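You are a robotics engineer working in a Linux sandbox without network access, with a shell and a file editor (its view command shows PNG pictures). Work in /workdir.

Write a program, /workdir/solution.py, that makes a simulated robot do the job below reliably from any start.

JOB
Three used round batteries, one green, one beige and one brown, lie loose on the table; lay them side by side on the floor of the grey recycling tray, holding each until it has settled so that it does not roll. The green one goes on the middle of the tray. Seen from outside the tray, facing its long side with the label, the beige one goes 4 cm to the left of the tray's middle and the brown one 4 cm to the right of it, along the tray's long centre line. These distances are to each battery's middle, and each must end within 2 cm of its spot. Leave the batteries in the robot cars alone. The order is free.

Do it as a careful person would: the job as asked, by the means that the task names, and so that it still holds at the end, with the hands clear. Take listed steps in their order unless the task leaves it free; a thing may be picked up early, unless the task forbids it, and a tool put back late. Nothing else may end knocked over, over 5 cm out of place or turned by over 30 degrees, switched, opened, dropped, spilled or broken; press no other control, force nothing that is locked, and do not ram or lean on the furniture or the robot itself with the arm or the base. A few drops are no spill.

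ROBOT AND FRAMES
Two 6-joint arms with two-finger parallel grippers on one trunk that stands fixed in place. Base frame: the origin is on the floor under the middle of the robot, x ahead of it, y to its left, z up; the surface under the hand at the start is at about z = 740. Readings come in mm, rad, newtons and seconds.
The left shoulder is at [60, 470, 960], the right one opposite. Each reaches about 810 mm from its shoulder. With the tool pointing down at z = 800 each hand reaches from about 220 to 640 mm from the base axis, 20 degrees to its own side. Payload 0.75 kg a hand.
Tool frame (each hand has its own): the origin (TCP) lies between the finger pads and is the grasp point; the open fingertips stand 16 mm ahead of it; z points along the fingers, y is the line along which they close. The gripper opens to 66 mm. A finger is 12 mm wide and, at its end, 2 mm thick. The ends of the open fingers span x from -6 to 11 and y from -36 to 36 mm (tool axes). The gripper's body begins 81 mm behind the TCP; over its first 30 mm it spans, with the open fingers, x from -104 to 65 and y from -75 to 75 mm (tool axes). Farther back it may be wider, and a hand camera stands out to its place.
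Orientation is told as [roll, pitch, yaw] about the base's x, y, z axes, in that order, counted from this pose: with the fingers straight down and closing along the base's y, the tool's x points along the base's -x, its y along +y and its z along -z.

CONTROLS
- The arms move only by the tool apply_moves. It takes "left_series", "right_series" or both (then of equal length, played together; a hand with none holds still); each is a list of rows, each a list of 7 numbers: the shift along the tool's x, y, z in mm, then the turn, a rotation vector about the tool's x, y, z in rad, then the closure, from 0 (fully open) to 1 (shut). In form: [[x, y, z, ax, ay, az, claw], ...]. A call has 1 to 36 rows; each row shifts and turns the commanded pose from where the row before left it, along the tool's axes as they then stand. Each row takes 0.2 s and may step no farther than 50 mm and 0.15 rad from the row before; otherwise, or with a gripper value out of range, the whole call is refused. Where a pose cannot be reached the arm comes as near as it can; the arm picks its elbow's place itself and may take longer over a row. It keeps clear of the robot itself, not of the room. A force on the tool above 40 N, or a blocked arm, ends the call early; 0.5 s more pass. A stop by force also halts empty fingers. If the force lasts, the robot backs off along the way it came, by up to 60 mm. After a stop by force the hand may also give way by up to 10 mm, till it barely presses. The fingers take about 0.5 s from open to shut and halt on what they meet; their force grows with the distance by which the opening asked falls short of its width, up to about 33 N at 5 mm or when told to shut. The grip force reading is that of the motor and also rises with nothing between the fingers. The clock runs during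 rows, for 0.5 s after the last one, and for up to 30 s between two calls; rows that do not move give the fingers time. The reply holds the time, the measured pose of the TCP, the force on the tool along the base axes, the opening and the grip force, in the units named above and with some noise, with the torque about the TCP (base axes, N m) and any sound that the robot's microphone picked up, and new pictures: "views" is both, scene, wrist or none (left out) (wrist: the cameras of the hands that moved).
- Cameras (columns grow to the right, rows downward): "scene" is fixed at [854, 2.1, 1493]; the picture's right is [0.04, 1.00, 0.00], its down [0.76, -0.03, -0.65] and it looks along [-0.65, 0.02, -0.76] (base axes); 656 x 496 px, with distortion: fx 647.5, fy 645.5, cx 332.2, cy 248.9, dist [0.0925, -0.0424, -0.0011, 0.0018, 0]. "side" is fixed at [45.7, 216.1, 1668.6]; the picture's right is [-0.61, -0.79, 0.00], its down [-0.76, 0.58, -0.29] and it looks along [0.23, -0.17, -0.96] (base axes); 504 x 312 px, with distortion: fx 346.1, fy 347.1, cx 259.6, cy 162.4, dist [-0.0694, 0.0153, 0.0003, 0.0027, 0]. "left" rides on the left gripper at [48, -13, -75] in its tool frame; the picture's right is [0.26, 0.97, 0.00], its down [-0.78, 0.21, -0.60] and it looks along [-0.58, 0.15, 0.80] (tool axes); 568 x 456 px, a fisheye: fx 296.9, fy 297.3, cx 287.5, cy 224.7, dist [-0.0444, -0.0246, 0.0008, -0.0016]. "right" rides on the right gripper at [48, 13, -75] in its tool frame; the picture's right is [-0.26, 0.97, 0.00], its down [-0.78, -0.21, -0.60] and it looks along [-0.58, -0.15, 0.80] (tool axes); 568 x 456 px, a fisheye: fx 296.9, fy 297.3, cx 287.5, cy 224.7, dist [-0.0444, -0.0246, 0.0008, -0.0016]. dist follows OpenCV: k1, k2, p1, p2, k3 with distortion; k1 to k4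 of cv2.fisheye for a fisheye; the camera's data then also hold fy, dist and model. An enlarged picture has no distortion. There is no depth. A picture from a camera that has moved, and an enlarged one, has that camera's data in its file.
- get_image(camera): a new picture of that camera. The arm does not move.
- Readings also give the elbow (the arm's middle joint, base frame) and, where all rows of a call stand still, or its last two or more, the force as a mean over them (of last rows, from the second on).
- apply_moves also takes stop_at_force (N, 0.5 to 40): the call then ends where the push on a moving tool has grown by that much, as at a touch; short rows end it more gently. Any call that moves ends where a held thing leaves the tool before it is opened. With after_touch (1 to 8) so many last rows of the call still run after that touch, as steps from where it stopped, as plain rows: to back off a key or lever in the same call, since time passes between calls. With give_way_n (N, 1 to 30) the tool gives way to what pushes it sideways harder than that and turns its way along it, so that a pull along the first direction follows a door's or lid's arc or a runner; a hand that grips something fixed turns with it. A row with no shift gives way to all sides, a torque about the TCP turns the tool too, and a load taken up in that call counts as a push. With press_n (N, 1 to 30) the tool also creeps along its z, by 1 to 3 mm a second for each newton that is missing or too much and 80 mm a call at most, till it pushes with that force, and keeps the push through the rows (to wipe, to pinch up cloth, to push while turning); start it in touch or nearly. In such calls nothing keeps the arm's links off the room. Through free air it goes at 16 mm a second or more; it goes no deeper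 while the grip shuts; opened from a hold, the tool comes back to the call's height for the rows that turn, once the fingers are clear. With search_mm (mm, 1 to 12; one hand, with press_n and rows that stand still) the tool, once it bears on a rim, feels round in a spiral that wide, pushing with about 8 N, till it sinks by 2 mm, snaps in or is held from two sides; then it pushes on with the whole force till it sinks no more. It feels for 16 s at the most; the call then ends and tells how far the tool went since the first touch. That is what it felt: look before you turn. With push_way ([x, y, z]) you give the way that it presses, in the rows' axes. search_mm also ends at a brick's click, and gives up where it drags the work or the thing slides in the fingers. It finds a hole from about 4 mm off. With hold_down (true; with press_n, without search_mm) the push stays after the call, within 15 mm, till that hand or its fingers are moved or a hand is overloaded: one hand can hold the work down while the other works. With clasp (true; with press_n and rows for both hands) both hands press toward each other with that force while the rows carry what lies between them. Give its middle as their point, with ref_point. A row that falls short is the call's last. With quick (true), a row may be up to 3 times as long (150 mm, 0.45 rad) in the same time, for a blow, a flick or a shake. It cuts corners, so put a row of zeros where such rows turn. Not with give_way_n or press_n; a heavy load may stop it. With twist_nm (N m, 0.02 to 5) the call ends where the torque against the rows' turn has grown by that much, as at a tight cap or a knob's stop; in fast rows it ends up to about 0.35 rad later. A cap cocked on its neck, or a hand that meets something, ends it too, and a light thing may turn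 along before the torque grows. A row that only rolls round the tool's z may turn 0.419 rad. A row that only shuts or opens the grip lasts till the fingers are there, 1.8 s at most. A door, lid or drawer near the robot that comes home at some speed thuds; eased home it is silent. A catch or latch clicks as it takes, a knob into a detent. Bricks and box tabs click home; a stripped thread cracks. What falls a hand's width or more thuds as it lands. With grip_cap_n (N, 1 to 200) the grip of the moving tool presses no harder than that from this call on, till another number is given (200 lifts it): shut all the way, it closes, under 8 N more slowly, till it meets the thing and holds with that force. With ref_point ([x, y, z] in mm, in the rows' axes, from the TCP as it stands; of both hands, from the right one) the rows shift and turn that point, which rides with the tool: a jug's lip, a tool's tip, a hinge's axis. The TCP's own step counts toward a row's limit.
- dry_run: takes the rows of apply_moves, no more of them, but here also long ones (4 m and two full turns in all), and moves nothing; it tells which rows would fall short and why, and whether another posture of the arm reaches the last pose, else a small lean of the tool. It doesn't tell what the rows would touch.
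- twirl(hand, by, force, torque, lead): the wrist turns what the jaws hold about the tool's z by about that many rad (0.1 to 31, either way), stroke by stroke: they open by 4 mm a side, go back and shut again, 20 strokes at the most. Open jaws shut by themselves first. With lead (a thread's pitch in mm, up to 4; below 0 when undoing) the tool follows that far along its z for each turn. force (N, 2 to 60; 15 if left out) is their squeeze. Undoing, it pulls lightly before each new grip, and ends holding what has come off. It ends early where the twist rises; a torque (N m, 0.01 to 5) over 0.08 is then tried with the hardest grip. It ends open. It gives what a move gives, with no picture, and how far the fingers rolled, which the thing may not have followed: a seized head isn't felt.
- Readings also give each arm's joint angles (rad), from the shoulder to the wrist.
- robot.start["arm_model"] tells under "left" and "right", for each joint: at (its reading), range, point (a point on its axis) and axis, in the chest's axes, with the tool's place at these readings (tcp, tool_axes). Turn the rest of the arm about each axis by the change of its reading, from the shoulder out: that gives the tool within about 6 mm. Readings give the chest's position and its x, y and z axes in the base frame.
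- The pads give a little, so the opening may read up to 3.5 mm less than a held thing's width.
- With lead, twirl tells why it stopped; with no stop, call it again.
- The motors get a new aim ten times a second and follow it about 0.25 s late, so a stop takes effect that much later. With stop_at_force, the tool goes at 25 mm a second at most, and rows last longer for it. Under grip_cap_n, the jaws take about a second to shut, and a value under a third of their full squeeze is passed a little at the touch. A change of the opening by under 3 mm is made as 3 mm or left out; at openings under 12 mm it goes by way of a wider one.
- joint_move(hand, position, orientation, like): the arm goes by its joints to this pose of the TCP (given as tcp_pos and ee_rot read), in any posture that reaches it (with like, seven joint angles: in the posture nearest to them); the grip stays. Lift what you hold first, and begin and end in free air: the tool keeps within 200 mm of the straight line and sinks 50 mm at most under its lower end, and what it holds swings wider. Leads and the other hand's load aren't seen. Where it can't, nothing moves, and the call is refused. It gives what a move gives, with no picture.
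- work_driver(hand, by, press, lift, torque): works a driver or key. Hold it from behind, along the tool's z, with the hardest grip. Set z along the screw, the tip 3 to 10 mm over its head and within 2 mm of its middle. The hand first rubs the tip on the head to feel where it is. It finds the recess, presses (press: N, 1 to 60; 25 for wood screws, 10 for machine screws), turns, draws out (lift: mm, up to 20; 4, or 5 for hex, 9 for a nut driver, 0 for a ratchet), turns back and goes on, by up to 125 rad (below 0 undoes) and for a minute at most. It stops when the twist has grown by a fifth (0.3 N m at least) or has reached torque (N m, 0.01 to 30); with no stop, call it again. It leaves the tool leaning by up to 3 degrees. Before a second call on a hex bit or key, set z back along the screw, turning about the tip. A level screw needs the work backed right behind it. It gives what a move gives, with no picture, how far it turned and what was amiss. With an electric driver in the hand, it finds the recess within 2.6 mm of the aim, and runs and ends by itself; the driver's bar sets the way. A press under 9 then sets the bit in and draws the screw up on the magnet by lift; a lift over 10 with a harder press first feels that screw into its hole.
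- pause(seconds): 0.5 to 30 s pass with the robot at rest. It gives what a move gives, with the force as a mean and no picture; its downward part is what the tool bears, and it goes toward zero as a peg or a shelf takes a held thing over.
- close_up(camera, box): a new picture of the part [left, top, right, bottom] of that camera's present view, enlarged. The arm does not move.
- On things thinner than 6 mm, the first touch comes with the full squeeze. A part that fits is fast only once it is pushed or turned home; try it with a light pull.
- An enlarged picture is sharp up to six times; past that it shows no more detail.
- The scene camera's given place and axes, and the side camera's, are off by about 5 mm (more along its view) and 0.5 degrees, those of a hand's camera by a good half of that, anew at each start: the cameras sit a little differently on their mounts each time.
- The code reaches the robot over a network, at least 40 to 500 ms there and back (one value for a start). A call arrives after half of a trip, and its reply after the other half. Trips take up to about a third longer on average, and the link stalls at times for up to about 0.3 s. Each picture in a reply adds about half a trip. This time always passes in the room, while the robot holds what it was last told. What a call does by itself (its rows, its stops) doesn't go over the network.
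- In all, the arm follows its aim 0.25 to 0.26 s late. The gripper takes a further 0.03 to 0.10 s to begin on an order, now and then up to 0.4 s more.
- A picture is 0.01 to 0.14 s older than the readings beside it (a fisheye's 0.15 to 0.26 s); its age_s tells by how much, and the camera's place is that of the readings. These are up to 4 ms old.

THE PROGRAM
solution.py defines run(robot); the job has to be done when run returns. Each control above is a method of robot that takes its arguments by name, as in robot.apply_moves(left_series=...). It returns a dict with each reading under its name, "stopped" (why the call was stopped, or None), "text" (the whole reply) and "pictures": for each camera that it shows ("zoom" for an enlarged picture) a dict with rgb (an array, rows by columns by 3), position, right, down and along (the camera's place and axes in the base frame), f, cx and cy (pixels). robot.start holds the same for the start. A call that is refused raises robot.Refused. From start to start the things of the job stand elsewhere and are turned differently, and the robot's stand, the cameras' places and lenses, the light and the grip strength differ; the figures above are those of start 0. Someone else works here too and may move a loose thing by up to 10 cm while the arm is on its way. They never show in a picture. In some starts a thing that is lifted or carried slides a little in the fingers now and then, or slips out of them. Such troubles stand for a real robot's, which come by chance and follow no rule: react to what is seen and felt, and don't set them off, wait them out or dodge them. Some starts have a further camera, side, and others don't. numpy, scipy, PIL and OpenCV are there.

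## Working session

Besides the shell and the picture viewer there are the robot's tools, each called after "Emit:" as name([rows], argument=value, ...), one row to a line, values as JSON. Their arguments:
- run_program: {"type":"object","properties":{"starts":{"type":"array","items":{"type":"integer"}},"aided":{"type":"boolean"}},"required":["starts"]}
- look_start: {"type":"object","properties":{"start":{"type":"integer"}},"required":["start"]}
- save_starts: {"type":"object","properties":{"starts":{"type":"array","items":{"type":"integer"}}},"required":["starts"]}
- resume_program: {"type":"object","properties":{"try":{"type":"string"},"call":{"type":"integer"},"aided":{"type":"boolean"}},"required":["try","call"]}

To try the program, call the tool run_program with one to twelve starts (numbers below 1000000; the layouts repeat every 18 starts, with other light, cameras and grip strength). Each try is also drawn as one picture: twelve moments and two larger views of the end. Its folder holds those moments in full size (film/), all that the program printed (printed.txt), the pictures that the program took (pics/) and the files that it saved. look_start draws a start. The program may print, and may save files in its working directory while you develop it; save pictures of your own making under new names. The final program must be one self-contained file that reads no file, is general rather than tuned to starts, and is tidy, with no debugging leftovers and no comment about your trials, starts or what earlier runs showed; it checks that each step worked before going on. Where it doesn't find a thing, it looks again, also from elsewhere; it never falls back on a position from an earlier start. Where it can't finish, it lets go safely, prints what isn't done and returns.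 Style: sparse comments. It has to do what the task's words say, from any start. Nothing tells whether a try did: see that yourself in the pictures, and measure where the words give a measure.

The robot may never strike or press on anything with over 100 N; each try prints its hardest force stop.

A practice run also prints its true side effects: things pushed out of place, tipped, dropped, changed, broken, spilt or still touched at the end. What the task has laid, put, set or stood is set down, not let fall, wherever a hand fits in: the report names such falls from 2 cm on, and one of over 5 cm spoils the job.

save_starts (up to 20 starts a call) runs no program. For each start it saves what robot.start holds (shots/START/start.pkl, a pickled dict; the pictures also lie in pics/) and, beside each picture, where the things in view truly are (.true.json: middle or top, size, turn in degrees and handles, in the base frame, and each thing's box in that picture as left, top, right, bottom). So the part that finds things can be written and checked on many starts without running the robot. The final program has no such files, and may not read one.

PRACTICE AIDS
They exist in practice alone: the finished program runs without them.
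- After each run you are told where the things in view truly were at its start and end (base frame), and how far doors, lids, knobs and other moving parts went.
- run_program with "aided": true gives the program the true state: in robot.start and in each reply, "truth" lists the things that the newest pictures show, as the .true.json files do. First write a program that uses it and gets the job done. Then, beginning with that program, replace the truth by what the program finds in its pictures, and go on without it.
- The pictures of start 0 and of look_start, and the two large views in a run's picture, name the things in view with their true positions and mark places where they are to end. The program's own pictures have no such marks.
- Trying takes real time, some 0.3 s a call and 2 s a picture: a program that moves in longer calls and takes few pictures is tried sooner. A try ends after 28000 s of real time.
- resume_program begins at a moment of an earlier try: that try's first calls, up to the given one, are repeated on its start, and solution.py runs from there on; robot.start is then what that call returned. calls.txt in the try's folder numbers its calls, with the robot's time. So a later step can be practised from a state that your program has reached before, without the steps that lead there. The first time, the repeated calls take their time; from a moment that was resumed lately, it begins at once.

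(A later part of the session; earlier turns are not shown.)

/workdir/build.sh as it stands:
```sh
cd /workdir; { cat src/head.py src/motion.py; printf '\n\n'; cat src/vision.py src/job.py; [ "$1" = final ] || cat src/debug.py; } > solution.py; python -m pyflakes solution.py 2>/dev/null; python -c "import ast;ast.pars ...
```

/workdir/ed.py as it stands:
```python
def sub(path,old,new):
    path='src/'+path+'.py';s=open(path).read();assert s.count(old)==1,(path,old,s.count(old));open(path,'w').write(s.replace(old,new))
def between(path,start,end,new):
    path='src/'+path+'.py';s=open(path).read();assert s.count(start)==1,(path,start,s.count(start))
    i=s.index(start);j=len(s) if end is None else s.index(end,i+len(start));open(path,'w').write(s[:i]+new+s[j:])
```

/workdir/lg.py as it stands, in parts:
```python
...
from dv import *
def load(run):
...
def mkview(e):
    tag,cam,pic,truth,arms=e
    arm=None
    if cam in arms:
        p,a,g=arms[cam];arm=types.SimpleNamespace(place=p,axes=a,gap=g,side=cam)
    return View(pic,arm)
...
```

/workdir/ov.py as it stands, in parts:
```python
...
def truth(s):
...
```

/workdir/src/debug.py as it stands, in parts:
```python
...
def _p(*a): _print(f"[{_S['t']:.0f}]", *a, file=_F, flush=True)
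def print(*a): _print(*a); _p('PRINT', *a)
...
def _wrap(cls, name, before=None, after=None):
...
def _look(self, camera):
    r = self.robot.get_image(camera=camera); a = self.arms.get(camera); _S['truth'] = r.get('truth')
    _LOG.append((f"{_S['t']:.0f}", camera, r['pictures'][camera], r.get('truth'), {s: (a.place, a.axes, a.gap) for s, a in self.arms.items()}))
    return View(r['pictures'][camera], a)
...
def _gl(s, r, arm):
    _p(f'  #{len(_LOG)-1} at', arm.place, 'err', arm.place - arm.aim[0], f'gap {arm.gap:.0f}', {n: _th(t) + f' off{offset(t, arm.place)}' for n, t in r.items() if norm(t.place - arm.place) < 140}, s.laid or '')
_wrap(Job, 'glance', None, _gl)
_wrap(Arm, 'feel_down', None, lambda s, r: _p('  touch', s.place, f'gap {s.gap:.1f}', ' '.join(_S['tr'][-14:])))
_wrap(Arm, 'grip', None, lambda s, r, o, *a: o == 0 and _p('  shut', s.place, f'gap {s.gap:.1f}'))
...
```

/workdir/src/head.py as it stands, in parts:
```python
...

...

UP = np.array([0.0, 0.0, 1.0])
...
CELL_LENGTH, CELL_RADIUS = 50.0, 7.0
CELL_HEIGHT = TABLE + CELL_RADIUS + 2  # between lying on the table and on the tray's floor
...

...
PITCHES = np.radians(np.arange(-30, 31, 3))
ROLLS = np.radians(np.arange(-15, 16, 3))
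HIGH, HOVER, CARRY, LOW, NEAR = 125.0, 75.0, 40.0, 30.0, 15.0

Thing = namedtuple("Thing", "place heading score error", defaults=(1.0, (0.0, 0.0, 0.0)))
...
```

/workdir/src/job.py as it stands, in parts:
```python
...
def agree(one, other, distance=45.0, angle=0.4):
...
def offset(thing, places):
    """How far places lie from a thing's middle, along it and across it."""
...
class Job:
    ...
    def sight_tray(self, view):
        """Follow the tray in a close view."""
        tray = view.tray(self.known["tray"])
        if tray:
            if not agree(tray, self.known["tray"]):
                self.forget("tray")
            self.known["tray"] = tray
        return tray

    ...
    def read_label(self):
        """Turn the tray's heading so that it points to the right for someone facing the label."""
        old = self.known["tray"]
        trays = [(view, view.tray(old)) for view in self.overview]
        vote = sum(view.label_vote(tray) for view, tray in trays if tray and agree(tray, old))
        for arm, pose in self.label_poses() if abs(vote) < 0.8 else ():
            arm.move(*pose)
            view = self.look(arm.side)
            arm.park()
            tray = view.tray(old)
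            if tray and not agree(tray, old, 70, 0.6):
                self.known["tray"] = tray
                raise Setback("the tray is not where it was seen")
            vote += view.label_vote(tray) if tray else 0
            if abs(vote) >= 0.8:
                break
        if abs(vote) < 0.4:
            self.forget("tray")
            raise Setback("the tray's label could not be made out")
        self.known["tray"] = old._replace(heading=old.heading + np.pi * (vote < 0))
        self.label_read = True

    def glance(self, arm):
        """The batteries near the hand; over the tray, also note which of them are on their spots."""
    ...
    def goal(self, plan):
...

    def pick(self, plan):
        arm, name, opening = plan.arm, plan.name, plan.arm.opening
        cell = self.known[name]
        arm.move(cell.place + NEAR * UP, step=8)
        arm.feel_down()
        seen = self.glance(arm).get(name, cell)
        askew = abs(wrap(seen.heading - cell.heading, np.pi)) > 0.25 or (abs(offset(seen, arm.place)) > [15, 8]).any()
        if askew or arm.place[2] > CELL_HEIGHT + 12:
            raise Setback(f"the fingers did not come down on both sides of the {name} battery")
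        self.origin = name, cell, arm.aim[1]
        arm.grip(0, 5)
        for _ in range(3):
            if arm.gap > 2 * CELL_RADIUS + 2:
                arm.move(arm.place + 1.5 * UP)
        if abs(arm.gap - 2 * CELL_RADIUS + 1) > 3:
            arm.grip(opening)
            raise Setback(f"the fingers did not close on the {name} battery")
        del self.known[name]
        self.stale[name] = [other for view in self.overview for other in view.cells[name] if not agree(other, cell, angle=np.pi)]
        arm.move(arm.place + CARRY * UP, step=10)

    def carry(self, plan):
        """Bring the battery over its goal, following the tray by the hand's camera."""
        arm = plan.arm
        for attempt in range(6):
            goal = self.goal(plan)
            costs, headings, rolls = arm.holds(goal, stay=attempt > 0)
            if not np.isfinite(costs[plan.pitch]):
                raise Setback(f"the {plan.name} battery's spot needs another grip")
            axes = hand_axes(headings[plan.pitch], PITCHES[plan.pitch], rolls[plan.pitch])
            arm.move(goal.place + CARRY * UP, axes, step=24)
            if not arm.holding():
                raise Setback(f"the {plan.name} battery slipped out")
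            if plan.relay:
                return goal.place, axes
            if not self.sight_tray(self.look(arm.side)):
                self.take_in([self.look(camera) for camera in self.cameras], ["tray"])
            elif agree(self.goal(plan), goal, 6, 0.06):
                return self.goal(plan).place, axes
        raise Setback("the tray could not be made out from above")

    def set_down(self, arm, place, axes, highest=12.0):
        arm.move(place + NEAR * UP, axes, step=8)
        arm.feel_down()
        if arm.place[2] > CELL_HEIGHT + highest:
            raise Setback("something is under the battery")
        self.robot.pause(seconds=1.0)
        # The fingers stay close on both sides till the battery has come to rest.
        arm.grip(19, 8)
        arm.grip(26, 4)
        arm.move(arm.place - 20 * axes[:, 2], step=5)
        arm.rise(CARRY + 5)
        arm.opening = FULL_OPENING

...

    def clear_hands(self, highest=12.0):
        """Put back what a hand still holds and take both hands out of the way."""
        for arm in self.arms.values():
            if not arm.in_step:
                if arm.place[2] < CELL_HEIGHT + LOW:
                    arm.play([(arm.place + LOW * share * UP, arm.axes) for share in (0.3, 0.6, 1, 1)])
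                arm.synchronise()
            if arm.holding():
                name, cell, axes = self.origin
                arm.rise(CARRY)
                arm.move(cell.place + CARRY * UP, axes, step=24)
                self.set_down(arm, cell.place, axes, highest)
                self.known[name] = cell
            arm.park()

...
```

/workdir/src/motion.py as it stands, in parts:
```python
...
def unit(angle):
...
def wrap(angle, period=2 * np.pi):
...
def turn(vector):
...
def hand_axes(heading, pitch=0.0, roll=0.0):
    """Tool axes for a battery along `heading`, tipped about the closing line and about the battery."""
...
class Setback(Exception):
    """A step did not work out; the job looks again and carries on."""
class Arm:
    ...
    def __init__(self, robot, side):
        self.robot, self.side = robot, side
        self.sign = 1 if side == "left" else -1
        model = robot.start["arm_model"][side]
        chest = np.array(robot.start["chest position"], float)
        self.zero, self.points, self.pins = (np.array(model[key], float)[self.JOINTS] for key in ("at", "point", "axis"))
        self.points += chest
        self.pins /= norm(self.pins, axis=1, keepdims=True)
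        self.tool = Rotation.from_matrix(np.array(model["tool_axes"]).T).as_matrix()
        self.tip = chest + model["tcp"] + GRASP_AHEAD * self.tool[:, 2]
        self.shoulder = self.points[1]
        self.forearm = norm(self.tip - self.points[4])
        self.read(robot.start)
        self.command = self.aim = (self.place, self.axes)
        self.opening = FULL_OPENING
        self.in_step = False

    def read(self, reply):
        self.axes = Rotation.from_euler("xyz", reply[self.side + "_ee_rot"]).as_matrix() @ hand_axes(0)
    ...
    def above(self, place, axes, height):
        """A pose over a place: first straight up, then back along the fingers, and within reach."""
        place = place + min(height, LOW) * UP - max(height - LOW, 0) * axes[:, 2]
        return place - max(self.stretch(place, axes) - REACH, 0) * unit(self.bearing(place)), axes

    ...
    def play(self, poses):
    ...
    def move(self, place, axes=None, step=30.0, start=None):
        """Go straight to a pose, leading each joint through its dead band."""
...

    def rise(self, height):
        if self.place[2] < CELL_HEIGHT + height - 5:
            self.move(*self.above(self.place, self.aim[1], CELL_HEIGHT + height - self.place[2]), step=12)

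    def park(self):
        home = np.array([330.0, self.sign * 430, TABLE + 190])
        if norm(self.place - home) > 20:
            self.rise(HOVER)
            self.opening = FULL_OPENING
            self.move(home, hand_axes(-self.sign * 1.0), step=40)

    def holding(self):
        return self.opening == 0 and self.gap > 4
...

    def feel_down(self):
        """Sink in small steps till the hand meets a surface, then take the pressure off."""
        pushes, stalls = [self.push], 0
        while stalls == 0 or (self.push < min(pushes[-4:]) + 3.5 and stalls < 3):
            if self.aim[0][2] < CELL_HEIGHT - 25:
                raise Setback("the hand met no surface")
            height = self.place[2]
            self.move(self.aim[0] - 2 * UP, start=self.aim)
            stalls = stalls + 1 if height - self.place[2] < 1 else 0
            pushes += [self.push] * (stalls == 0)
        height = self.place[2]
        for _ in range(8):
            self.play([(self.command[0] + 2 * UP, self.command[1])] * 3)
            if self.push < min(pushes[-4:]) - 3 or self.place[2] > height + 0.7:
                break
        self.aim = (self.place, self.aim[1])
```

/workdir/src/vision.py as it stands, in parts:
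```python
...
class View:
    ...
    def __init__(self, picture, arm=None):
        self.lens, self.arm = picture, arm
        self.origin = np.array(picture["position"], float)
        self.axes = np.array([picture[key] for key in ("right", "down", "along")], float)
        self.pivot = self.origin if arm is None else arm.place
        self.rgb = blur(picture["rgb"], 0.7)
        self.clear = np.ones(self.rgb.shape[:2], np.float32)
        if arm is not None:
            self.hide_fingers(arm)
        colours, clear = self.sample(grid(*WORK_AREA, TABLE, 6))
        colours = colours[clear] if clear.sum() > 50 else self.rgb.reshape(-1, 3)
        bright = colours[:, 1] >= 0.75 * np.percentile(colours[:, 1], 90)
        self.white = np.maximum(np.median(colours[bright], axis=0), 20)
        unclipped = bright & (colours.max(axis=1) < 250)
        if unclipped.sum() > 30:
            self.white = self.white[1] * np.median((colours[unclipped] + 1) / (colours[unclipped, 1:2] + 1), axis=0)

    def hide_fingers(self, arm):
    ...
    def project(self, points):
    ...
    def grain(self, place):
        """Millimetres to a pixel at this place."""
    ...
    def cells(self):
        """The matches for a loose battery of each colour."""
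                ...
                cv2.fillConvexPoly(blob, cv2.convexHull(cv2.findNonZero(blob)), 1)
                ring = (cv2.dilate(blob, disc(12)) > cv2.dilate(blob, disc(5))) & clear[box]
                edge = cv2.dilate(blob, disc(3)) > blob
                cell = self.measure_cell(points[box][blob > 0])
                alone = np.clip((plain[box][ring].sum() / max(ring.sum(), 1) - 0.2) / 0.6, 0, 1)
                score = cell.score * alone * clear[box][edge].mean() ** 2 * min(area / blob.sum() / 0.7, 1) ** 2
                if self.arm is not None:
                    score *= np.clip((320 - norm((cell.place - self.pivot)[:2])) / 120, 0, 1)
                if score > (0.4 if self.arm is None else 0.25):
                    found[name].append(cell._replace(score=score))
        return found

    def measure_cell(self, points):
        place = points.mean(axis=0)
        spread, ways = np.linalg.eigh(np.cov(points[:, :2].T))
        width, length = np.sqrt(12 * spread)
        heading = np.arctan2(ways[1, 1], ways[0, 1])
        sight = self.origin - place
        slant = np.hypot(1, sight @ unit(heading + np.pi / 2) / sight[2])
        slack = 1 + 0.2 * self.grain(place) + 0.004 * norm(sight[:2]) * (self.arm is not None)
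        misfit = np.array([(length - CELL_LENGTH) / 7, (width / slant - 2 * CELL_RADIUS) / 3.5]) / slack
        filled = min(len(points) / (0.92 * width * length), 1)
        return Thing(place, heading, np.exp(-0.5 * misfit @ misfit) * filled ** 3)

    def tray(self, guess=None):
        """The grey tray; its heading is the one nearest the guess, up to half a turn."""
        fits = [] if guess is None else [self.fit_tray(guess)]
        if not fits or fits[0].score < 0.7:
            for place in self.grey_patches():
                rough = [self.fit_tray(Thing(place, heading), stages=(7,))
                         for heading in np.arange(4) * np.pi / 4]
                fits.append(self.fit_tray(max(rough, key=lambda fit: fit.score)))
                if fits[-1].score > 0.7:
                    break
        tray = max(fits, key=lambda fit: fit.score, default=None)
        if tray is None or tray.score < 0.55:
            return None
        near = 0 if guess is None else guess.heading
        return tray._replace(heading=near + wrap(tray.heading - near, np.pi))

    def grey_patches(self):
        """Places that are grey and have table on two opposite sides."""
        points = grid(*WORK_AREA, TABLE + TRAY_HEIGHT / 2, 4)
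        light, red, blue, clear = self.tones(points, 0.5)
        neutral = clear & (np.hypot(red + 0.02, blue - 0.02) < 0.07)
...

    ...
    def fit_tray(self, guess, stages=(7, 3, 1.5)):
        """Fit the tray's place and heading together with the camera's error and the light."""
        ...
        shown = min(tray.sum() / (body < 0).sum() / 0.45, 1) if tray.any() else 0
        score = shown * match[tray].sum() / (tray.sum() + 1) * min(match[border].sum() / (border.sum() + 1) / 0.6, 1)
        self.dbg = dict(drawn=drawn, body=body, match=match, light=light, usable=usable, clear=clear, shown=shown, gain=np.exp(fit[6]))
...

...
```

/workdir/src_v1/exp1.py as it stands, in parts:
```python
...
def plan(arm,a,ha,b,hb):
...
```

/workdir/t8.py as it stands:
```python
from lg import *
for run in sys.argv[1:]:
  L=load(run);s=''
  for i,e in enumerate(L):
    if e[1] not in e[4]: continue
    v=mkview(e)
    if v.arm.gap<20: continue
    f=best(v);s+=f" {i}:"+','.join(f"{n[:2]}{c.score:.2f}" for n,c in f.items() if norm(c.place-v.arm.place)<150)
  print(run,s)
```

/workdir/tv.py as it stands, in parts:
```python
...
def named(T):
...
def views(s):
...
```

View /tmp/a.png

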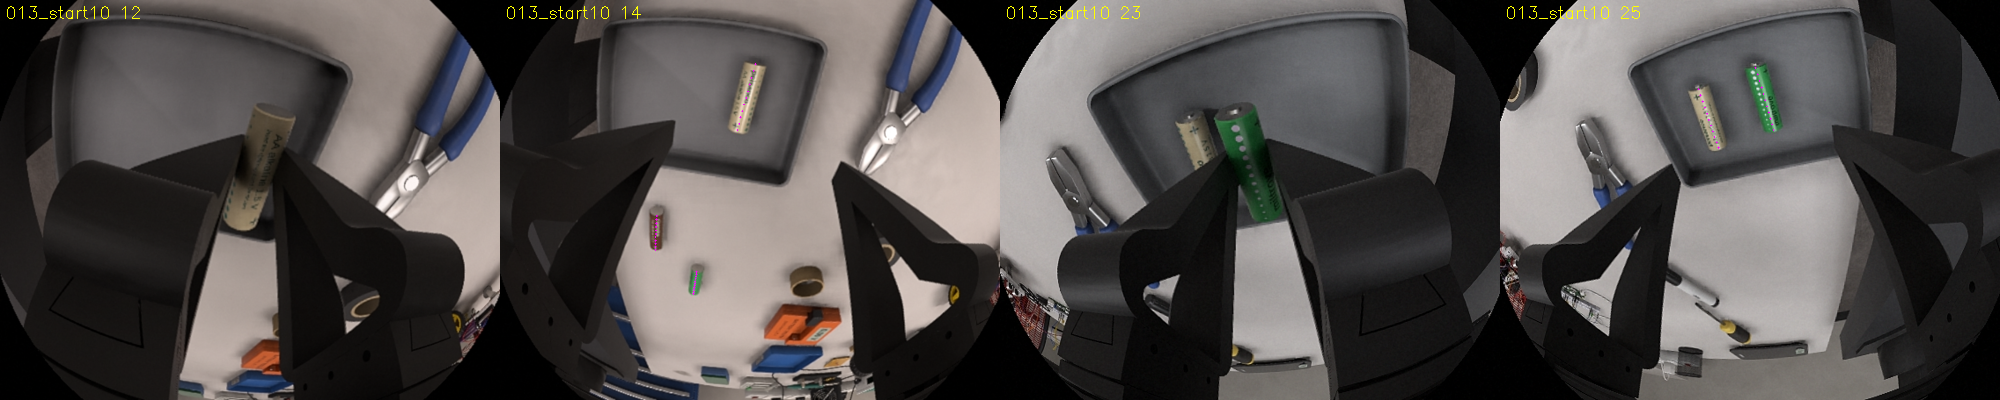

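```bash
cd /workdir && export OMP_NUM_THREADS=1 OPENBLAS_NUM_THREADS=1 && cp /tmp/vision_bak.py src/vision.py && python - <<'E'
from ed import *
between('vision',"    def tray(self, guess=None):","    def grey_patches",'''    def tray(self, guess=None, anywhere=True):
        """The grey tray; its heading is the one nearest the guess, up to half a turn."""
        starts = []
        if guess is not None:
            starts += [guess] + [Thing(guess.place + 40 * unit(guess.heading + way), guess.heading)
                                 for way in np.arange(4) * np.pi / 2]
        if anywhere:
            starts += [Thing(place, way) for place in self.grey_patches() for way in np.arange(4) * np.pi / 4]
        rough = sorted((self.fit_tray(start, stages=(7,)) for start in starts), key=lambda fit: -fit.score)
        tray = max((self.fit_tray(fit) for fit in rough[:3]), key=lambda fit: fit.score, default=None)
        if tray is None or tray.score < 0.58:
            return None
        near = 0 if guess is None else guess.heading
        return tray._replace(heading=near + wrap(tray.heading - near, np.pi))

''')
sub('vision',"score = shown * match[tray].sum() / (tray.sum() + 1) * min(match[border].sum() / (border.sum() + 1) / 0.6, 1)",
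"""inside = match[tray].sum() / max((tray & usable).sum(), 0.75 * tray.sum(), 1)
        score = shown * inside * min(match[border].sum() / (border.sum() + 1) / 0.6, 1)""")
E
cat > t15.py <<'E'
from lg import *
import re
from multiprocessing import Pool
def job(a):
    run,i,g=a;L=load(run);v=mkview(L[i]);rng=np.random.default_rng(i);t=v.fit_tray(g);s=f'{run} {i} {t.score:.2f}:'
    for d in (0,15,30,45,60,80,100):
        w=Thing(t.place+d*unit(rng.uniform(0,7)),t.heading+rng.uniform(-.25,.25));u=v.tray(w,False)
        s+=' -' if u is None else ' ok' if norm(u.place-t.place)<6 and abs(wrap(u.heading-t.heading,np.pi))<.07 else f' ({norm(u.place-t.place):.0f},{np.degrees(wrap(u.heading-t.heading,np.pi)):.0f},{u.score:.2f})'
    return s
A=[]
for run in sorted(glob.glob(sys.argv[1])):
    run=run[5:];B,tr=named(truth(int(run.split('start')[1])%18));g=Thing(np.r_[tr['centre'][:2],740.],np.radians(tr['yaw']))
    last=-9
    for m in re.finditer(r'#(\d+) tray',open(f'runs/{run}/debug.txt').read()):
        i=int(m[1])
        if i!=last+1: A.append((run,i,g));last=i
cv2.setNumThreads(1)
print('\n'.join(Pool(2).map(job,A)))
E
time python t15.py 'runs/013*'
```

```text
013_start10 12 0.76: ok ok ok ok ok ok -
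013_start10 14 0.86: ok ok ok ok ok ok ok
013_start10 23 0.71: ok ok ok ok ok - -
013_start10 25 0.86: ok ok ok ok ok - -
013_start13 8 0.84: ok ok ok ok ok (15,0,0.85) -
013_start13 10 0.86: ok ok ok ok ok ok -
013_start13 19 0.76: ok ok ok ok ok ok -
013_start13 21 0.73: ok ok ok ok ok (14,-0,0.73) (19,2,0.74)
013_start13 23 0.76: ok ok ok ok ok ok ok
013_start13 25 0.82: ok ok ok ok ok (6,2,0.77) ok
013_start13 29 0.85: ok ok ok ok ok ok -
013_start14 8 0.81: ok ok ok ok ok (4,-11,0.80) -
013_start14 10 0.88: ok ok ok ok ok (10,2,0.85) (27,6,0.68)
013_start14 18 0.77: ok ok ok ok ok ok (40,80,0.69)
013_start14 20 0.83: ok ok ok ok ok ok -
013_start14 37 0.70: ok ok ok ok ok - -
013_start14 39 0.76: ok ok ok ok ok ok -
013_start8 8 0.86: ok ok ok ok ok ok (19,6,0.67)
013_start8 10 0.89: ok ok ok ok ok ok (23,10,0.65)
013_start8 28 0.83: ok ok ok ok ok (31,3,0.67) -
013_start8 30 0.86: ok ok ok ok ok (27,2,0.67) -
013_start8 55 0.80: ok ok ok ok ok - -
013_start8 57 0.81: ok ok ok ok ok ok -
real	1m7.114s
user	2m6.793s
sys	0m0.398s
```

```bash
cd /workdir && python - <<'E'
from ed import *
M,J,V='motion','job','vision'
sub('head','np.arange(-15, 16, 3)','np.arange(-21, 22, 3)')
between(M,"    def feel_down(self):",None,'''    def feel_down(self):
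        """Sink in small steps till the hand meets a surface and stays there."""
        pushes, stalls = [self.push], 0
        while stalls == 0 or (self.push < min(pushes[-4:]) + 3.5 and stalls < 7):
            if self.aim[0][2] < CELL_HEIGHT - 30:
                raise Setback("the hand met no surface")
            height = self.place[2]
            self.move(self.aim[0] - 2 * UP, start=self.aim)
            stalls = stalls + 1 if height - self.place[2] < 1 else 0
            pushes += [self.push] * (stalls == 0)

    def ease_off(self):
        """Draw the command up till the hand just stirs, so that moving fingers drag nothing along."""
        height = self.place[2]
        for _ in range(24):
            self.play([(self.command[0] + 1.5 * UP, self.command[1])] * 3)
            if self.place[2] > height + 0.5:
                break
        self.aim = (self.place, self.aim[1])

    def note_surface(self):
        """With the fingertips on a surface, learn how far the hand hangs below its reading."""
        tips = self.place[2] + 7 * self.axes[2, 2] - abs(self.axes[2, :2]) @ [6, self.gap / 2 + 3]
        self.sag = tips + CELL_RADIUS - CELL_HEIGHT
''')
sub(M,"""        self.in_step = False

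    def read""","""        self.sag = 0.0
        self.in_step = False

    def read""")
sub(M,"place = place + min(height, LOW) * UP - max(height - LOW, 0) * axes[:, 2]","place = place + (min(height, LOW) + self.sag) * UP - max(height - LOW, 0) * axes[:, 2]")
between(M,"    def rise(self, height):","    def park(self):",'''    def rise(self, height):
        missing = CELL_HEIGHT + self.sag + height - self.place[2]
        if missing > 5:
            self.move(*self.above(self.place - self.sag * UP, self.aim[1], missing), step=12)

''')
sub(M,"""            self.move(home, hand_axes(-self.sign * 1.0), step=40)
""","""            self.move(home, hand_axes(-self.sign * 1.0), step=40)
        self.sag = 0.0
""")
sub(V,"""        self.pivot = self.origin if arm is None else arm.place
""","""        self.pivot = self.origin
""")
sub(V,"""            self.hide_fingers(arm)
""","""            self.hide_fingers(arm)
            self.origin, self.pivot = self.origin - arm.sag * UP, arm.place - arm.sag * UP
""")
between(V,"        sight = self.origin - place\n        slant","        filled =",'''        sight = self.origin - place
        along, across = sight[:2] @ turn(UP * heading)[:2, :2] / sight[2]
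        # From aslant the far end's arc bulges out and the sleeve looks wider.
        bulge = 0.8 * CELL_RADIUS * along
        place = place + bulge / 2 * unit(heading)
        misfit = np.log([length / (CELL_LENGTH + abs(bulge)), width / (2 * CELL_RADIUS * np.hypot(1, across))])
        slack = 1 + 0.2 * self.grain(place) + 0.003 * norm(sight[:2]) * (self.arm is not None)
        doubt = np.diag([0.13, 0.23]) ** 2 * slack ** 2 + (12 / sight[2]) ** 2
''')
sub(V,"np.exp(-0.5 * misfit @ misfit) * filled ** 3","np.exp(-0.5 * misfit @ np.linalg.solve(doubt, misfit)) * filled ** 3")
sub(J,"""        tray = view.tray(self.known["tray"])
""","""        tray = view.tray(self.known["tray"], anywhere=False)
""")
sub(J,"            tray = view.tray(old)\n","            tray = view.tray(old, anywhere=False)\n")
between(J,"    def pick(self, plan):","        self.origin = name, cell",'''    def straddle(self, arm, name):
        """Bring the fingertips down on both sides of the battery's middle."""
        cell = self.known[name]
        for _ in range(3):
            arm.move(*arm.above(cell.place, arm.aim[1], NEAR), step=8)
            arm.feel_down()
            arm.ease_off()
            arm.note_surface()
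            seen = self.glance(arm).get(name, cell)
            if arm.sag > 19 or not agree(seen, cell, 25, 0.25):
                break
            cell = self.known[name] = seen
            if (abs(offset(cell, arm.place)) < [7, 6]).all():
                return cell
            arm.move(arm.place + NEAR * UP, step=8)
        raise Setback(f"the fingers did not come down on both sides of the {name} battery")

    def pick(self, plan):
        arm, name, opening = plan.arm, plan.name, plan.arm.opening
        cell = self.straddle(arm, name)
''')
sub(J,"        arm.move(arm.place + CARRY * UP, step=10)\n","        arm.move(arm.place + CARRY * UP, step=10)\n")
sub(J,"arm.move(goal.place + CARRY * UP, axes, step=24)","arm.move(goal.place + (CARRY + arm.sag) * UP, axes, step=24)")
sub(J,"arm.move(cell.place + CARRY * UP, axes, step=24)","arm.move(cell.place + (CARRY + arm.sag) * UP, axes, step=24)")
between(J,"    def set_down(self","        # The fingers stay close",'''    def set_down(self, arm, place, axes, highest=14.0):
        arm.move(*arm.above(place, axes, NEAR + 3), step=8)
        arm.feel_down()
        if arm.place[2] > CELL_HEIGHT + max(arm.sag, 0) + highest:
            raise Setback("something is under the battery")
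        self.robot.pause(seconds=1.0)
        arm.ease_off()
''')
sub(J,"def clear_hands(self, highest=12.0)","def clear_hands(self, highest=14.0)")
sub('debug',"_wrap(Arm, 'feel_down', None, lambda s, r: _p('  touch', s.place, f'gap {s.gap:.1f}', ' '.join(_S['tr'][-14:])))",
"""_wrap(Arm, 'feel_down', lambda s: _S.update(tr=_S['tr'][-1:]), lambda s, r: _p('  touch', s.place, f'gap {s.gap:.1f}', len(_S['tr']), ' '.join(_S['tr'][-5:])))
_wrap(Arm, 'ease_off', lambda s: _S.update(tr=[]), lambda s, r: _p('  eased', s.place, len(_S['tr']), ' '.join(_S['tr'][-3:])))""")
sub('debug',"f'gap {arm.gap:.0f}', {n","f'gap {arm.gap:.0f} sag {arm.sag:.1f}', {n")
sub('debug',"{s: (a.place, a.axes, a.gap) for s, a in self.arms.items()}","{s: (a.place, a.axes, a.gap, a.sag) for s, a in self.arms.items()}")
E
sed -i 's/p,a,g=arms\[cam\];arm=types.SimpleNamespace(place=p,axes=a,gap=g,side=cam)/p,a,g,*sg=arms[cam];arm=types.SimpleNamespace(place=p,axes=a,gap=g,side=cam,sag=sum(sg))/' lg.py
export OMP_NUM_THREADS=1 OPENBLAS_NUM_THREADS=1; sh build.sh; python t8.py 013_start13 013_start8 | cut -c1-1500; time python tv.py 0 78 | cut -c1-220
```

```text
013_start13  2: 3:be0.97 4:be0.97 5:be0.95 6:be0.94 7:be0.80 10:be0.95 11:be0.94 14:gr0.87 15:gr0.87 16:gr0.87 17:gr0.87 18:gr0.81 24:gr0.83,be0.98 25:gr0.83,be0.98 28:gr0.88,be0.89 29:gr0.84,be0.86 30:gr0.84,be0.89 33:br0.93 34:br0.91 35:br0.87 36:br0.87 37:br0.83 40:br0.93 41:br0.93 42:br0.85 43:br0.87 44:br0.76 47:br0.91 48:br0.92 49:br0.85 50:br0.85 51:br0.76 54:br0.93 55:br0.92 56:br0.86 57:br0.86 58:br0.77 61:br0.93 62:br0.91 63:br0.86 64:br0.86 65:br0.71 68:br0.92 69:br0.93 70:br0.86 71:br0.86 72:br0.74 75:br0.91 76:br0.91 77:br0.87 78:br0.87 79:br0.79 82:br0.91 83:br0.94 84:br0.85 85:br0.85 86:br0.75 89:br0.90 90:br0.91 91:br0.86 92:br0.86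 93:br0.79 96:br0.93 97:br0.94 98:br0.85 99:br0.86 100:br0.78 103:br0.92 104:br0.92 105:br0.87 106:br0.86 107:br0.82 110:br0.94 111:br0.94 112:br0.86 113:br0.85 114:br0.74 117:br0.92 118:br0.91 119:br0.85 120:br0.86 121:br0.77 124:br0.93 125:br0.93 126:br0.85 127:br0.85 128:br0.76 131:br0.91 132:br0.91 133:br0.87 134:br0.85 135:br0.82 138:br0.91 139:br0.91 140:br0.87 141:br0.87 142:br0.82 145:br0.92 146:br0.92 147:br0.85 148:br0.85 149:br0.71
013_start8  2:be0.33 3:be0.90 4:be0.89 5:be0.95 6:be0.94 7:be0.76 10:be0.93 11:be0.94 14:br0.99 15:br0.98 16:br0.99 17:br0.99 18:br0.87 19:br0.97 20:br0.98 23:br0.87 24:br0.87 25:br0.92 26:br0.92 27:br0.78 30:br0.94,be0.94 31:br0.95,be0.93 34:gr0.93 35:gr0.93 36:gr0.94 37:gr0.94 38:gr0.79 39:gr0.93 40:gr0.93 43:gr0.89 44:gr0.88 45:gr0.90 46:gr0.90 47:gr0.92 50:gr0.89 51:gr0.88 52:gr0.91 53:gr0.89 54:gr0.75 57:gr0.81,br0.91,be0.89 58:gr0.81,br0.95,be0.90
71.77849578857422
['scene'] green 78 err [ 7.2 13.5 19.8] yaw [1.2 3.2 6.1] score [60.4 79.1 87.2] miss []
['scene'] brown 77 err [ 7.1 14.  20.4] yaw [1.7 4.  6.2] score [49.4 71.6 85.8] miss [2]
    BAD (21, 'scene', 'brown') [150.7 -73.4] 0.48 [ 623.  -127.9  749. ]
['scene'] beige 78 err [ 7.6 13.7 21.4] yaw [2.4 5.1 7.8] score [59.  78.4 85.6] miss []
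    BAD (12, 'scene', 'beige') [356.3 -44.4] 0.44 [439.9 547.1 749. ]
    BAD (38, 'scene', 'beige') [328.9 -50.9] 0.47 [407.9 490.6 749. ]
['scene'] tray 78 err [ 7.2 12.2 16.1] yaw [0.3 0.8 1.9] score [71.4 83.1 88.4] miss []
['side'] green 75 err [ 4.4  7.  14.7] yaw [0.4 1.  3.6] score [57.4 75.1 81.2] miss [1, 24, 49]
['side'] brown 67 err [ 4.3  7.7 13.8] yaw [1.3 2.7 4.1] score [41.2 46.4 66.8] miss [16, 17, 31, 33, 40, 45, 46, 52, 60, 63, 65]
    BAD (69, 'side', 'brown') [176.2  -0.3] 0.47 [219.9  22.9 749. ]
    BAD (72, 'side', 'brown') [728.8  12.4] 0.41 [551.4 538.8 749. ]
['side'] beige 75 err [ 4.2  6.4 15.7] yaw [0.5 1.8 3.4] score [44.  72.9 80.9] miss [22, 70, 73]
['side'] tray 77 err [ 4.4  7.3 15. ] yaw [0.3 0.6 1.2] score [58.7 79.6 89.8] miss [2]
real	1m12.127s
user	2m16.282s
sys	0m2.835s
```

```bash
cd /workdir && export OMP_NUM_THREADS=1 OPENBLAS_NUM_THREADS=1 && sed -i 's/if score > (0.4 if self.arm is None else 0.25):/if score > 0.3:/' src/vision.py && sh build.sh && python - <<'E'
from dv import *
v=views(2)['scene'];B,tr=named(truth(2));print(B['brown'],v.cells['brown'])
u=v.project(np.array(B['brown']['centre']))[0].astype(int)
im=v.lens['rgb'][u[1]-40:u[1]+40,u[0]-60:u[0]+60,::-1];cv2.imwrite('/tmp/a.png',cv2.resize(im,None,fx=5,fy=5,interpolation=cv2.INTER_CUBIC))
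E
```

```text
{'name': 'alkaline battery', 'centre': [343.0, -218.0, 747.0], 'size': [50.0, 14.0, 14.0], 'yaw': -90.0, 'tilt': 0, 'foot_top_z': [740.0, 754.0], 'box': [271, 105, 286, 120]} [Thing(place=array([ 339.8, -213.2,  749. ]), heading=np.float64(1.5782864238590673), score=np.float64(0.3444499113378201), error=(0.0, 0.0, 0.0))]
```

Emit:
run_program(starts=[13,10,2,11])

```text
start 13: the program ran to its end; ended at 376 s after 261 calls; force stops 0; side effects: none; picture: runs/014_start13/film.png
truly, at the start (base frame, mm): rechargeable battery middle [435.0, -147.0, 747.0], turned -90.0 degrees; grey recycling tray floor top [385.0, 73.0, 742.0], turned 129.0 degrees; alkaline battery middle [342.0, 268.0, 747.0], turned -90.0 degrees; alkaline battery middle [511.0, -20.0, 747.0], turned -90.0 degrees; marker pen middle [582.0, 310.0, 749.0], turned -70.0 degrees; pliers middle [579.0, 130.0, 748.0], turned -98.0 degrees; grey recycling tray middle [385.0, 73.0, 751.0], turned 129.0 degrees; cross screwdriver middle [577.0, 480.0, 755.0], turned -78.0 degrees; empty tape core middle [587.0, -105.0, 749.0], turned -90.0 degrees; distance sensor middle [793.0, 201.0, 792.0], turned -92.0 degrees; computer power plug middle [751.0, 362.0, 744.0], turned -54.0 degrees; tester plunger middle [627.0, -173.0, 759.0], slid to -0.0 (shut 0.0, open 8.0); insulating tape middle [642.0, -40.0, 749.0], turned -90.0 degrees; jumper wire middle [829.0, 173.0, 827.0]; wireless module middle [822.0, 196.0, 792.0], turned -92.0 degrees; battery tester middle [627.0, -215.0, 753.0], turned -90.0 degrees
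truly, at the end (base frame, mm): rechargeable battery middle [374.0, 61.0, 751.0], turned -142.0 degrees; grey recycling tray floor top [384.0, 72.0, 742.0], turned 129.0 degrees; alkaline battery middle [408.0, 49.0, 751.0], turned 39.0 degrees; alkaline battery middle [353.0, 93.0, 751.0], turned -142.0 degrees; sponge middle [435.0, -590.0, 756.0]; blue battery tray middle [555.0, -400.0, 751.0], turned -90.0 degrees; cross screwdriver middle [577.0, 480.0, 755.0], turned -78.0 degrees; marker pen middle [582.0, 310.0, 749.0], turned -70.0 degrees; sprung charger contact middle [549.0, -637.0, 760.0], slid to -0.0 (shut 0.0, open 3.0); charger lid middle [574.0, -655.0, 772.0], turned to -0.0 degrees (shut 0.0, open 105.0); battery charger middle [570.0, -655.0, 754.0], turned -90.0 degrees; iron cord middle [683.0, -525.0, 748.0]; grey recycling tray middle [384.0, 72.0, 751.0], turned 129.0 degrees; kitchen scale middle [410.0, 790.0, 749.0], turned -90.0 degrees; battery tester middle [627.0, -215.0, 753.0], turned -90.0 degrees; test wheel middle [705.0, -326.0, 790.0], turned to -0.0 degrees (shut 0.0, open 360.0)
truly, parts that move: tester plunger slides from 0 (shut) to 8 (open) mm: -0 at the start, -0 to -0 on the way, -0 at the end; kitchen scale tare button slides from 0 (shut) to 2 (open) mm: -0 at the start, -0 to -0 on the way, -0 at the end; test wheel turns from 0 (shut) to 360 (open) degrees: -0 at the start, -0 to -0 on the way, -0 at the end; charger lid turns from 0 (shut) to 105 (open) degrees: -0 at the start, -0 to -0 on the way, -0 at the end; drive wheel turns from 0 (shut) to 360 (open) degrees: -0 at the start, -0 to -0 on the way, -0 at the end; sprung charger contact slides from 0 (shut) to 3 (open) mm: -0 at the start, -0 to -0 on the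 way, -0 at the end
Setback: the beige battery is not where it was seen
All three batteries are laid.

start 10: the program ran to its end; ended at 386 s after 279 calls; force stops 0; side effects: none; picture: runs/014_start10/film.png
truly, at the start (base frame, mm): rechargeable battery middle [298.0, -141.0, 747.0], turned -90.0 degrees; grey recycling tray floor top [272.0, 65.0, 742.0], turned -177.0 degrees; alkaline battery middle [319.0, 337.0, 747.0], turned -90.0 degrees; alkaline battery middle [251.0, -70.0, 747.0], turned -90.0 degrees; grey recycling tray middle [272.0, 65.0, 751.0], turned -177.0 degrees; empty tape core middle [421.0, -105.0, 749.0], turned -90.0 degrees; insulating tape middle [476.0, -40.0, 749.0], turned -90.0 degrees; tester plunger middle [461.0, -173.0, 759.0], slid to -0.0 (shut 0.0, open 8.0); marker pen middle [416.0, 310.0, 749.0], turned -70.0 degrees; pliers middle [413.0, 130.0, 748.0], turned -98.0 degrees; battery tester middle [461.0, -215.0, 753.0], turned -90.0 degrees; cross screwdriver middle [411.0, 480.0, 755.0], turned -78.0 degrees
truly, at the end (base frame, mm): rechargeable battery middle [200.0, -177.0, 747.0], turned -124.0 degrees; grey recycling tray floor top [270.0, 67.0, 742.0], turned -177.0 degrees; alkaline battery middle [310.0, 73.0, 751.0], turned -90.0 degrees; alkaline battery middle [225.0, 76.0, 751.0], turned -87.0 degrees; cross screwdriver middle [411.0, 480.0, 755.0], turned -78.0 degrees; marker pen middle [416.0, 310.0, 749.0], turned -70.0 degrees; sponge middle [385.0, -590.0, 756.0]; blue battery tray middle [505.0, -400.0, 751.0], turned -90.0 degrees; battery tester middle [461.0, -215.0, 753.0], turned -90.0 degrees; sprung charger contact middle [499.0, -637.0, 760.0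], slid to -0.0 (shut 0.0, open 3.0); charger lid middle [524.0, -655.0, 772.0], turned to -0.0 degrees (shut 0.0, open 105.0); tester plunger middle [461.0, -173.0, 759.0], slid to -0.0 (shut 0.0, open 8.0); battery charger middle [520.0, -655.0, 754.0], turned -90.0 degrees; pliers middle [413.0, 130.0, 748.0], turned -98.0 degrees; kitchen scale tare button middle [274.0, 735.0, 759.0], slid to -0.0 (shut 0.0, open 2.0); iron cord middle [633.0, -525.0, 748.0]
truly, parts that move: tester plunger slides from 0 (shut) to 8 (open) mm: -0 at the start, -0 to -0 on the way, -0 at the end; kitchen scale tare button slides from 0 (shut) to 2 (open) mm: -0 at the start, -0 to -0 on the way, -0 at the end; test wheel turns from 0 (shut) to 360 (open) degrees: -0 at the start, -0 to -0 on the way, -0 at the end; charger lid turns from 0 (shut) to 105 (open) degrees: -0 at the start, -0 to -0 on the way, -0 at the end; drive wheel turns from 0 (shut) to 360 (open) degrees: -0 at the start, -0 to -0 on the way, -0 at the end; upload button slides from 0 (shut) to 1 (open) mm: -0 at the start, -0 to -0 on the way, -0 at the end; sprung charger contact slides from 0 (shut) to 3 (open) mm: -0 at the start, -0 to -0 on the way, -0 at the end
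Setback: the green battery needs another approach
Not done: not seen on its spot in the tray: green.

start 2: the program ran to its end; ended at 292 s after 214 calls; force stops 0; side effects: none; picture: runs/014_start2/film.png
truly, at the start (base frame, mm): rechargeable battery middle [290.0, -167.0, 747.0], turned -90.0 degrees; grey recycling tray floor top [290.0, 31.0, 742.0], turned -105.0 degrees; alkaline battery middle [339.0, 169.0, 747.0], turned -90.0 degrees; alkaline battery middle [343.0, -218.0, 747.0], turned -90.0 degrees; pliers middle [423.0, 30.0, 748.0], turned -98.0 degrees; marker pen middle [426.0, 210.0, 749.0], turned -70.0 degrees; grey recycling tray middle [290.0, 31.0, 751.0], turned -105.0 degrees; empty tape core middle [431.0, -205.0, 749.0], turned -90.0 degrees; tester plunger middle [471.0, -273.0, 759.0], slid to -0.0 (shut 0.0, open 8.0); insulating tape middle [486.0, -140.0, 749.0], turned -90.0 degrees; battery tester middle [471.0, -315.0, 753.0], turned -90.0 degrees; cross screwdriver middle [421.0, 380.0, 755.0], turned -78.0 degrees; distance sensor middle [793.0, 101.0, 792.0], turned -92.0 degrees; computer power plug middle [751.0, 262.0, 744.0], turned -54.0 degrees; blue battery tray middle [555.0, -500.0, 751.0], turned -90.0 degrees; jumper wire middle [829.0, 73.0, 827.0]
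truly, at the end (base frame, mm): rechargeable battery middle [291.0, 26.0, 751.0], turned 165.0 degrees; grey recycling tray floor top [290.0, 30.0, 742.0], turned -105.0 degrees; alkaline battery middle [301.0, 69.0, 751.0], turned -15.0 degrees; alkaline battery middle [274.0, -14.0, 751.0], turned 165.0 degrees; cross screwdriver middle [421.0, 380.0, 755.0], turned -78.0 degrees; battery tester middle [471.0, -315.0, 753.0], turned -90.0 degrees; tester plunger middle [471.0, -273.0, 759.0], slid to -0.0 (shut 0.0, open 8.0); blue battery tray middle [555.0, -500.0, 751.0], turned -90.0 degrees; marker pen middle [426.0, 210.0, 749.0], turned -70.0 degrees; empty tape core middle [431.0, -205.0, 749.0], turned -90.0 degrees; sponge middle [435.0, -690.0, 756.0]; kitchen scale middle [410.0, 690.0, 749.0], turned -90.0 degrees; insulating tape middle [486.0, -140.0, 749.0], turned -90.0 degrees; test wheel middle [705.0, -426.0, 790.0], turned to -0.0 degrees (shut 0.0, open 360.0); sprung charger contact middle [549.0, -737.0, 760.0], slid to -0.0 (shut 0.0, open 3.0); motor test rig middle [725.0, -400.0, 770.0], turned -90.0 degrees
truly, parts that move: tester plunger slides from 0 (shut) to 8 (open) mm: -0 at the start, -0 to -0 on the way, -0 at the end; kitchen scale tare button slides from 0 (shut) to 2 (open) mm: -0 at the start, -0 to -0 on the way, -0 at the end; test wheel turns from 0 (shut) to 360 (open) degrees: -0 at the start, -0 to -0 on the way, -0 at the end; charger lid turns from 0 (shut) to 105 (open) degrees: -0 at the start, -0 to -0 on the way, -0 at the end; sprung charger contact slides from 0 (shut) to 3 (open) mm: -0 at the start, -0 to -0 on the way, -0 at the end
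All three batteries are laid.

start 11: the program ran to its end; ended at 452 s after 309 calls; force stops 0; side effects: none; picture: runs/014_start11/film.png
truly, at the start (base frame, mm): rechargeable battery middle [371.0, -68.0, 747.0], turned -90.0 degrees; grey recycling tray floor top [419.0, 99.0, 742.0], turned 133.0 degrees; alkaline battery middle [414.0, 382.0, 747.0], turned -90.0 degrees; alkaline battery middle [523.0, -76.0, 747.0], turned -90.0 degrees; marker pen middle [565.0, 260.0, 749.0], turned -70.0 degrees; empty tape core middle [570.0, -155.0, 749.0], turned -90.0 degrees; cross screwdriver middle [560.0, 430.0, 755.0], turned -78.0 degrees; grey recycling tray middle [419.0, 99.0, 751.0], turned 133.0 degrees; tester plunger middle [610.0, -223.0, 759.0], slid to -0.0 (shut 0.0, open 8.0); insulating tape middle [625.0, -90.0, 749.0], turned -90.0 degrees; battery tester middle [610.0, -265.0, 753.0], turned -90.0 degrees; pliers middle [562.0, 80.0, 748.0], turned -98.0 degrees; computer power plug middle [751.0, 312.0, 744.0], turned -54.0 degrees; blue battery tray middle [555.0, -450.0, 751.0], turned -90.0 degrees; jumper wire middle [802.0, 373.0, 781.0]; drive wheel middle [781.0, -139.0, 773.0], turned to -0.0 degrees (shut 0.0, open 360.0)
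truly, at the end (base frame, mm): rechargeable battery middle [421.0, 104.0, 751.0], turned 42.0 degrees; grey recycling tray floor top [419.0, 99.0, 742.0], turned 133.0 degrees; alkaline battery middle [443.0, 74.0, 751.0], turned 44.0 degrees; alkaline battery middle [392.0, 137.0, 751.0], turned 44.0 degrees; cross screwdriver middle [560.0, 430.0, 755.0], turned -78.0 degrees; sponge middle [435.0, -640.0, 756.0]; blue battery tray middle [555.0, -450.0, 751.0], turned -90.0 degrees; marker pen middle [565.0, 260.0, 749.0], turned -70.0 degrees; kitchen scale middle [410.0, 740.0, 749.0], turned -90.0 degrees; battery tester middle [610.0, -265.0, 753.0], turned -90.0 degrees; sprung charger contact middle [549.0, -687.0, 760.0], slid to -0.0 (shut 0.0, open 3.0); grey recycling tray middle [419.0, 99.0, 751.0], turned 133.0 degrees; tester plunger middle [610.0, -223.0, 759.0], slid to -0.0 (shut 0.0, open 8.0); charger lid middle [574.0, -705.0, 772.0], turned to -0.0 degrees (shut 0.0, open 105.0); test wheel middle [705.0, -376.0, 790.0], turned to -0.0 degrees (shut 0.0, open 360.0); battery charger middle [570.0, -705.0, 754.0], turned -90.0 degrees
truly, parts that move: tester plunger slides from 0 (shut) to 8 (open) mm: -0 at the start, -0 to -0 on the way, -0 at the end; drive wheel turns from 0 (shut) to 360 (open) degrees: -0 at the start, -0 to -0 on the way, -0 at the end; kitchen scale tare button slides from 0 (shut) to 2 (open) mm: -0 at the start, -0 to -0 on the way, -0 at the end; charger lid turns from 0 (shut) to 105 (open) degrees: -0 at the start, -0 to -0 on the way, -0 at the end; test wheel turns from 0 (shut) to 360 (open) degrees: -0 at the start, -0 to -0 on the way, -0 at the end; upload button slides from 0 (shut) to 1 (open) mm: -0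 at the start, -0 to -0 on the way, -0 at the end; sprung charger contact slides from 0 (shut) to 3 (open) mm: -0 at the start, -0 to -0 on the way, -0 at the end
All three batteries are laid.
```

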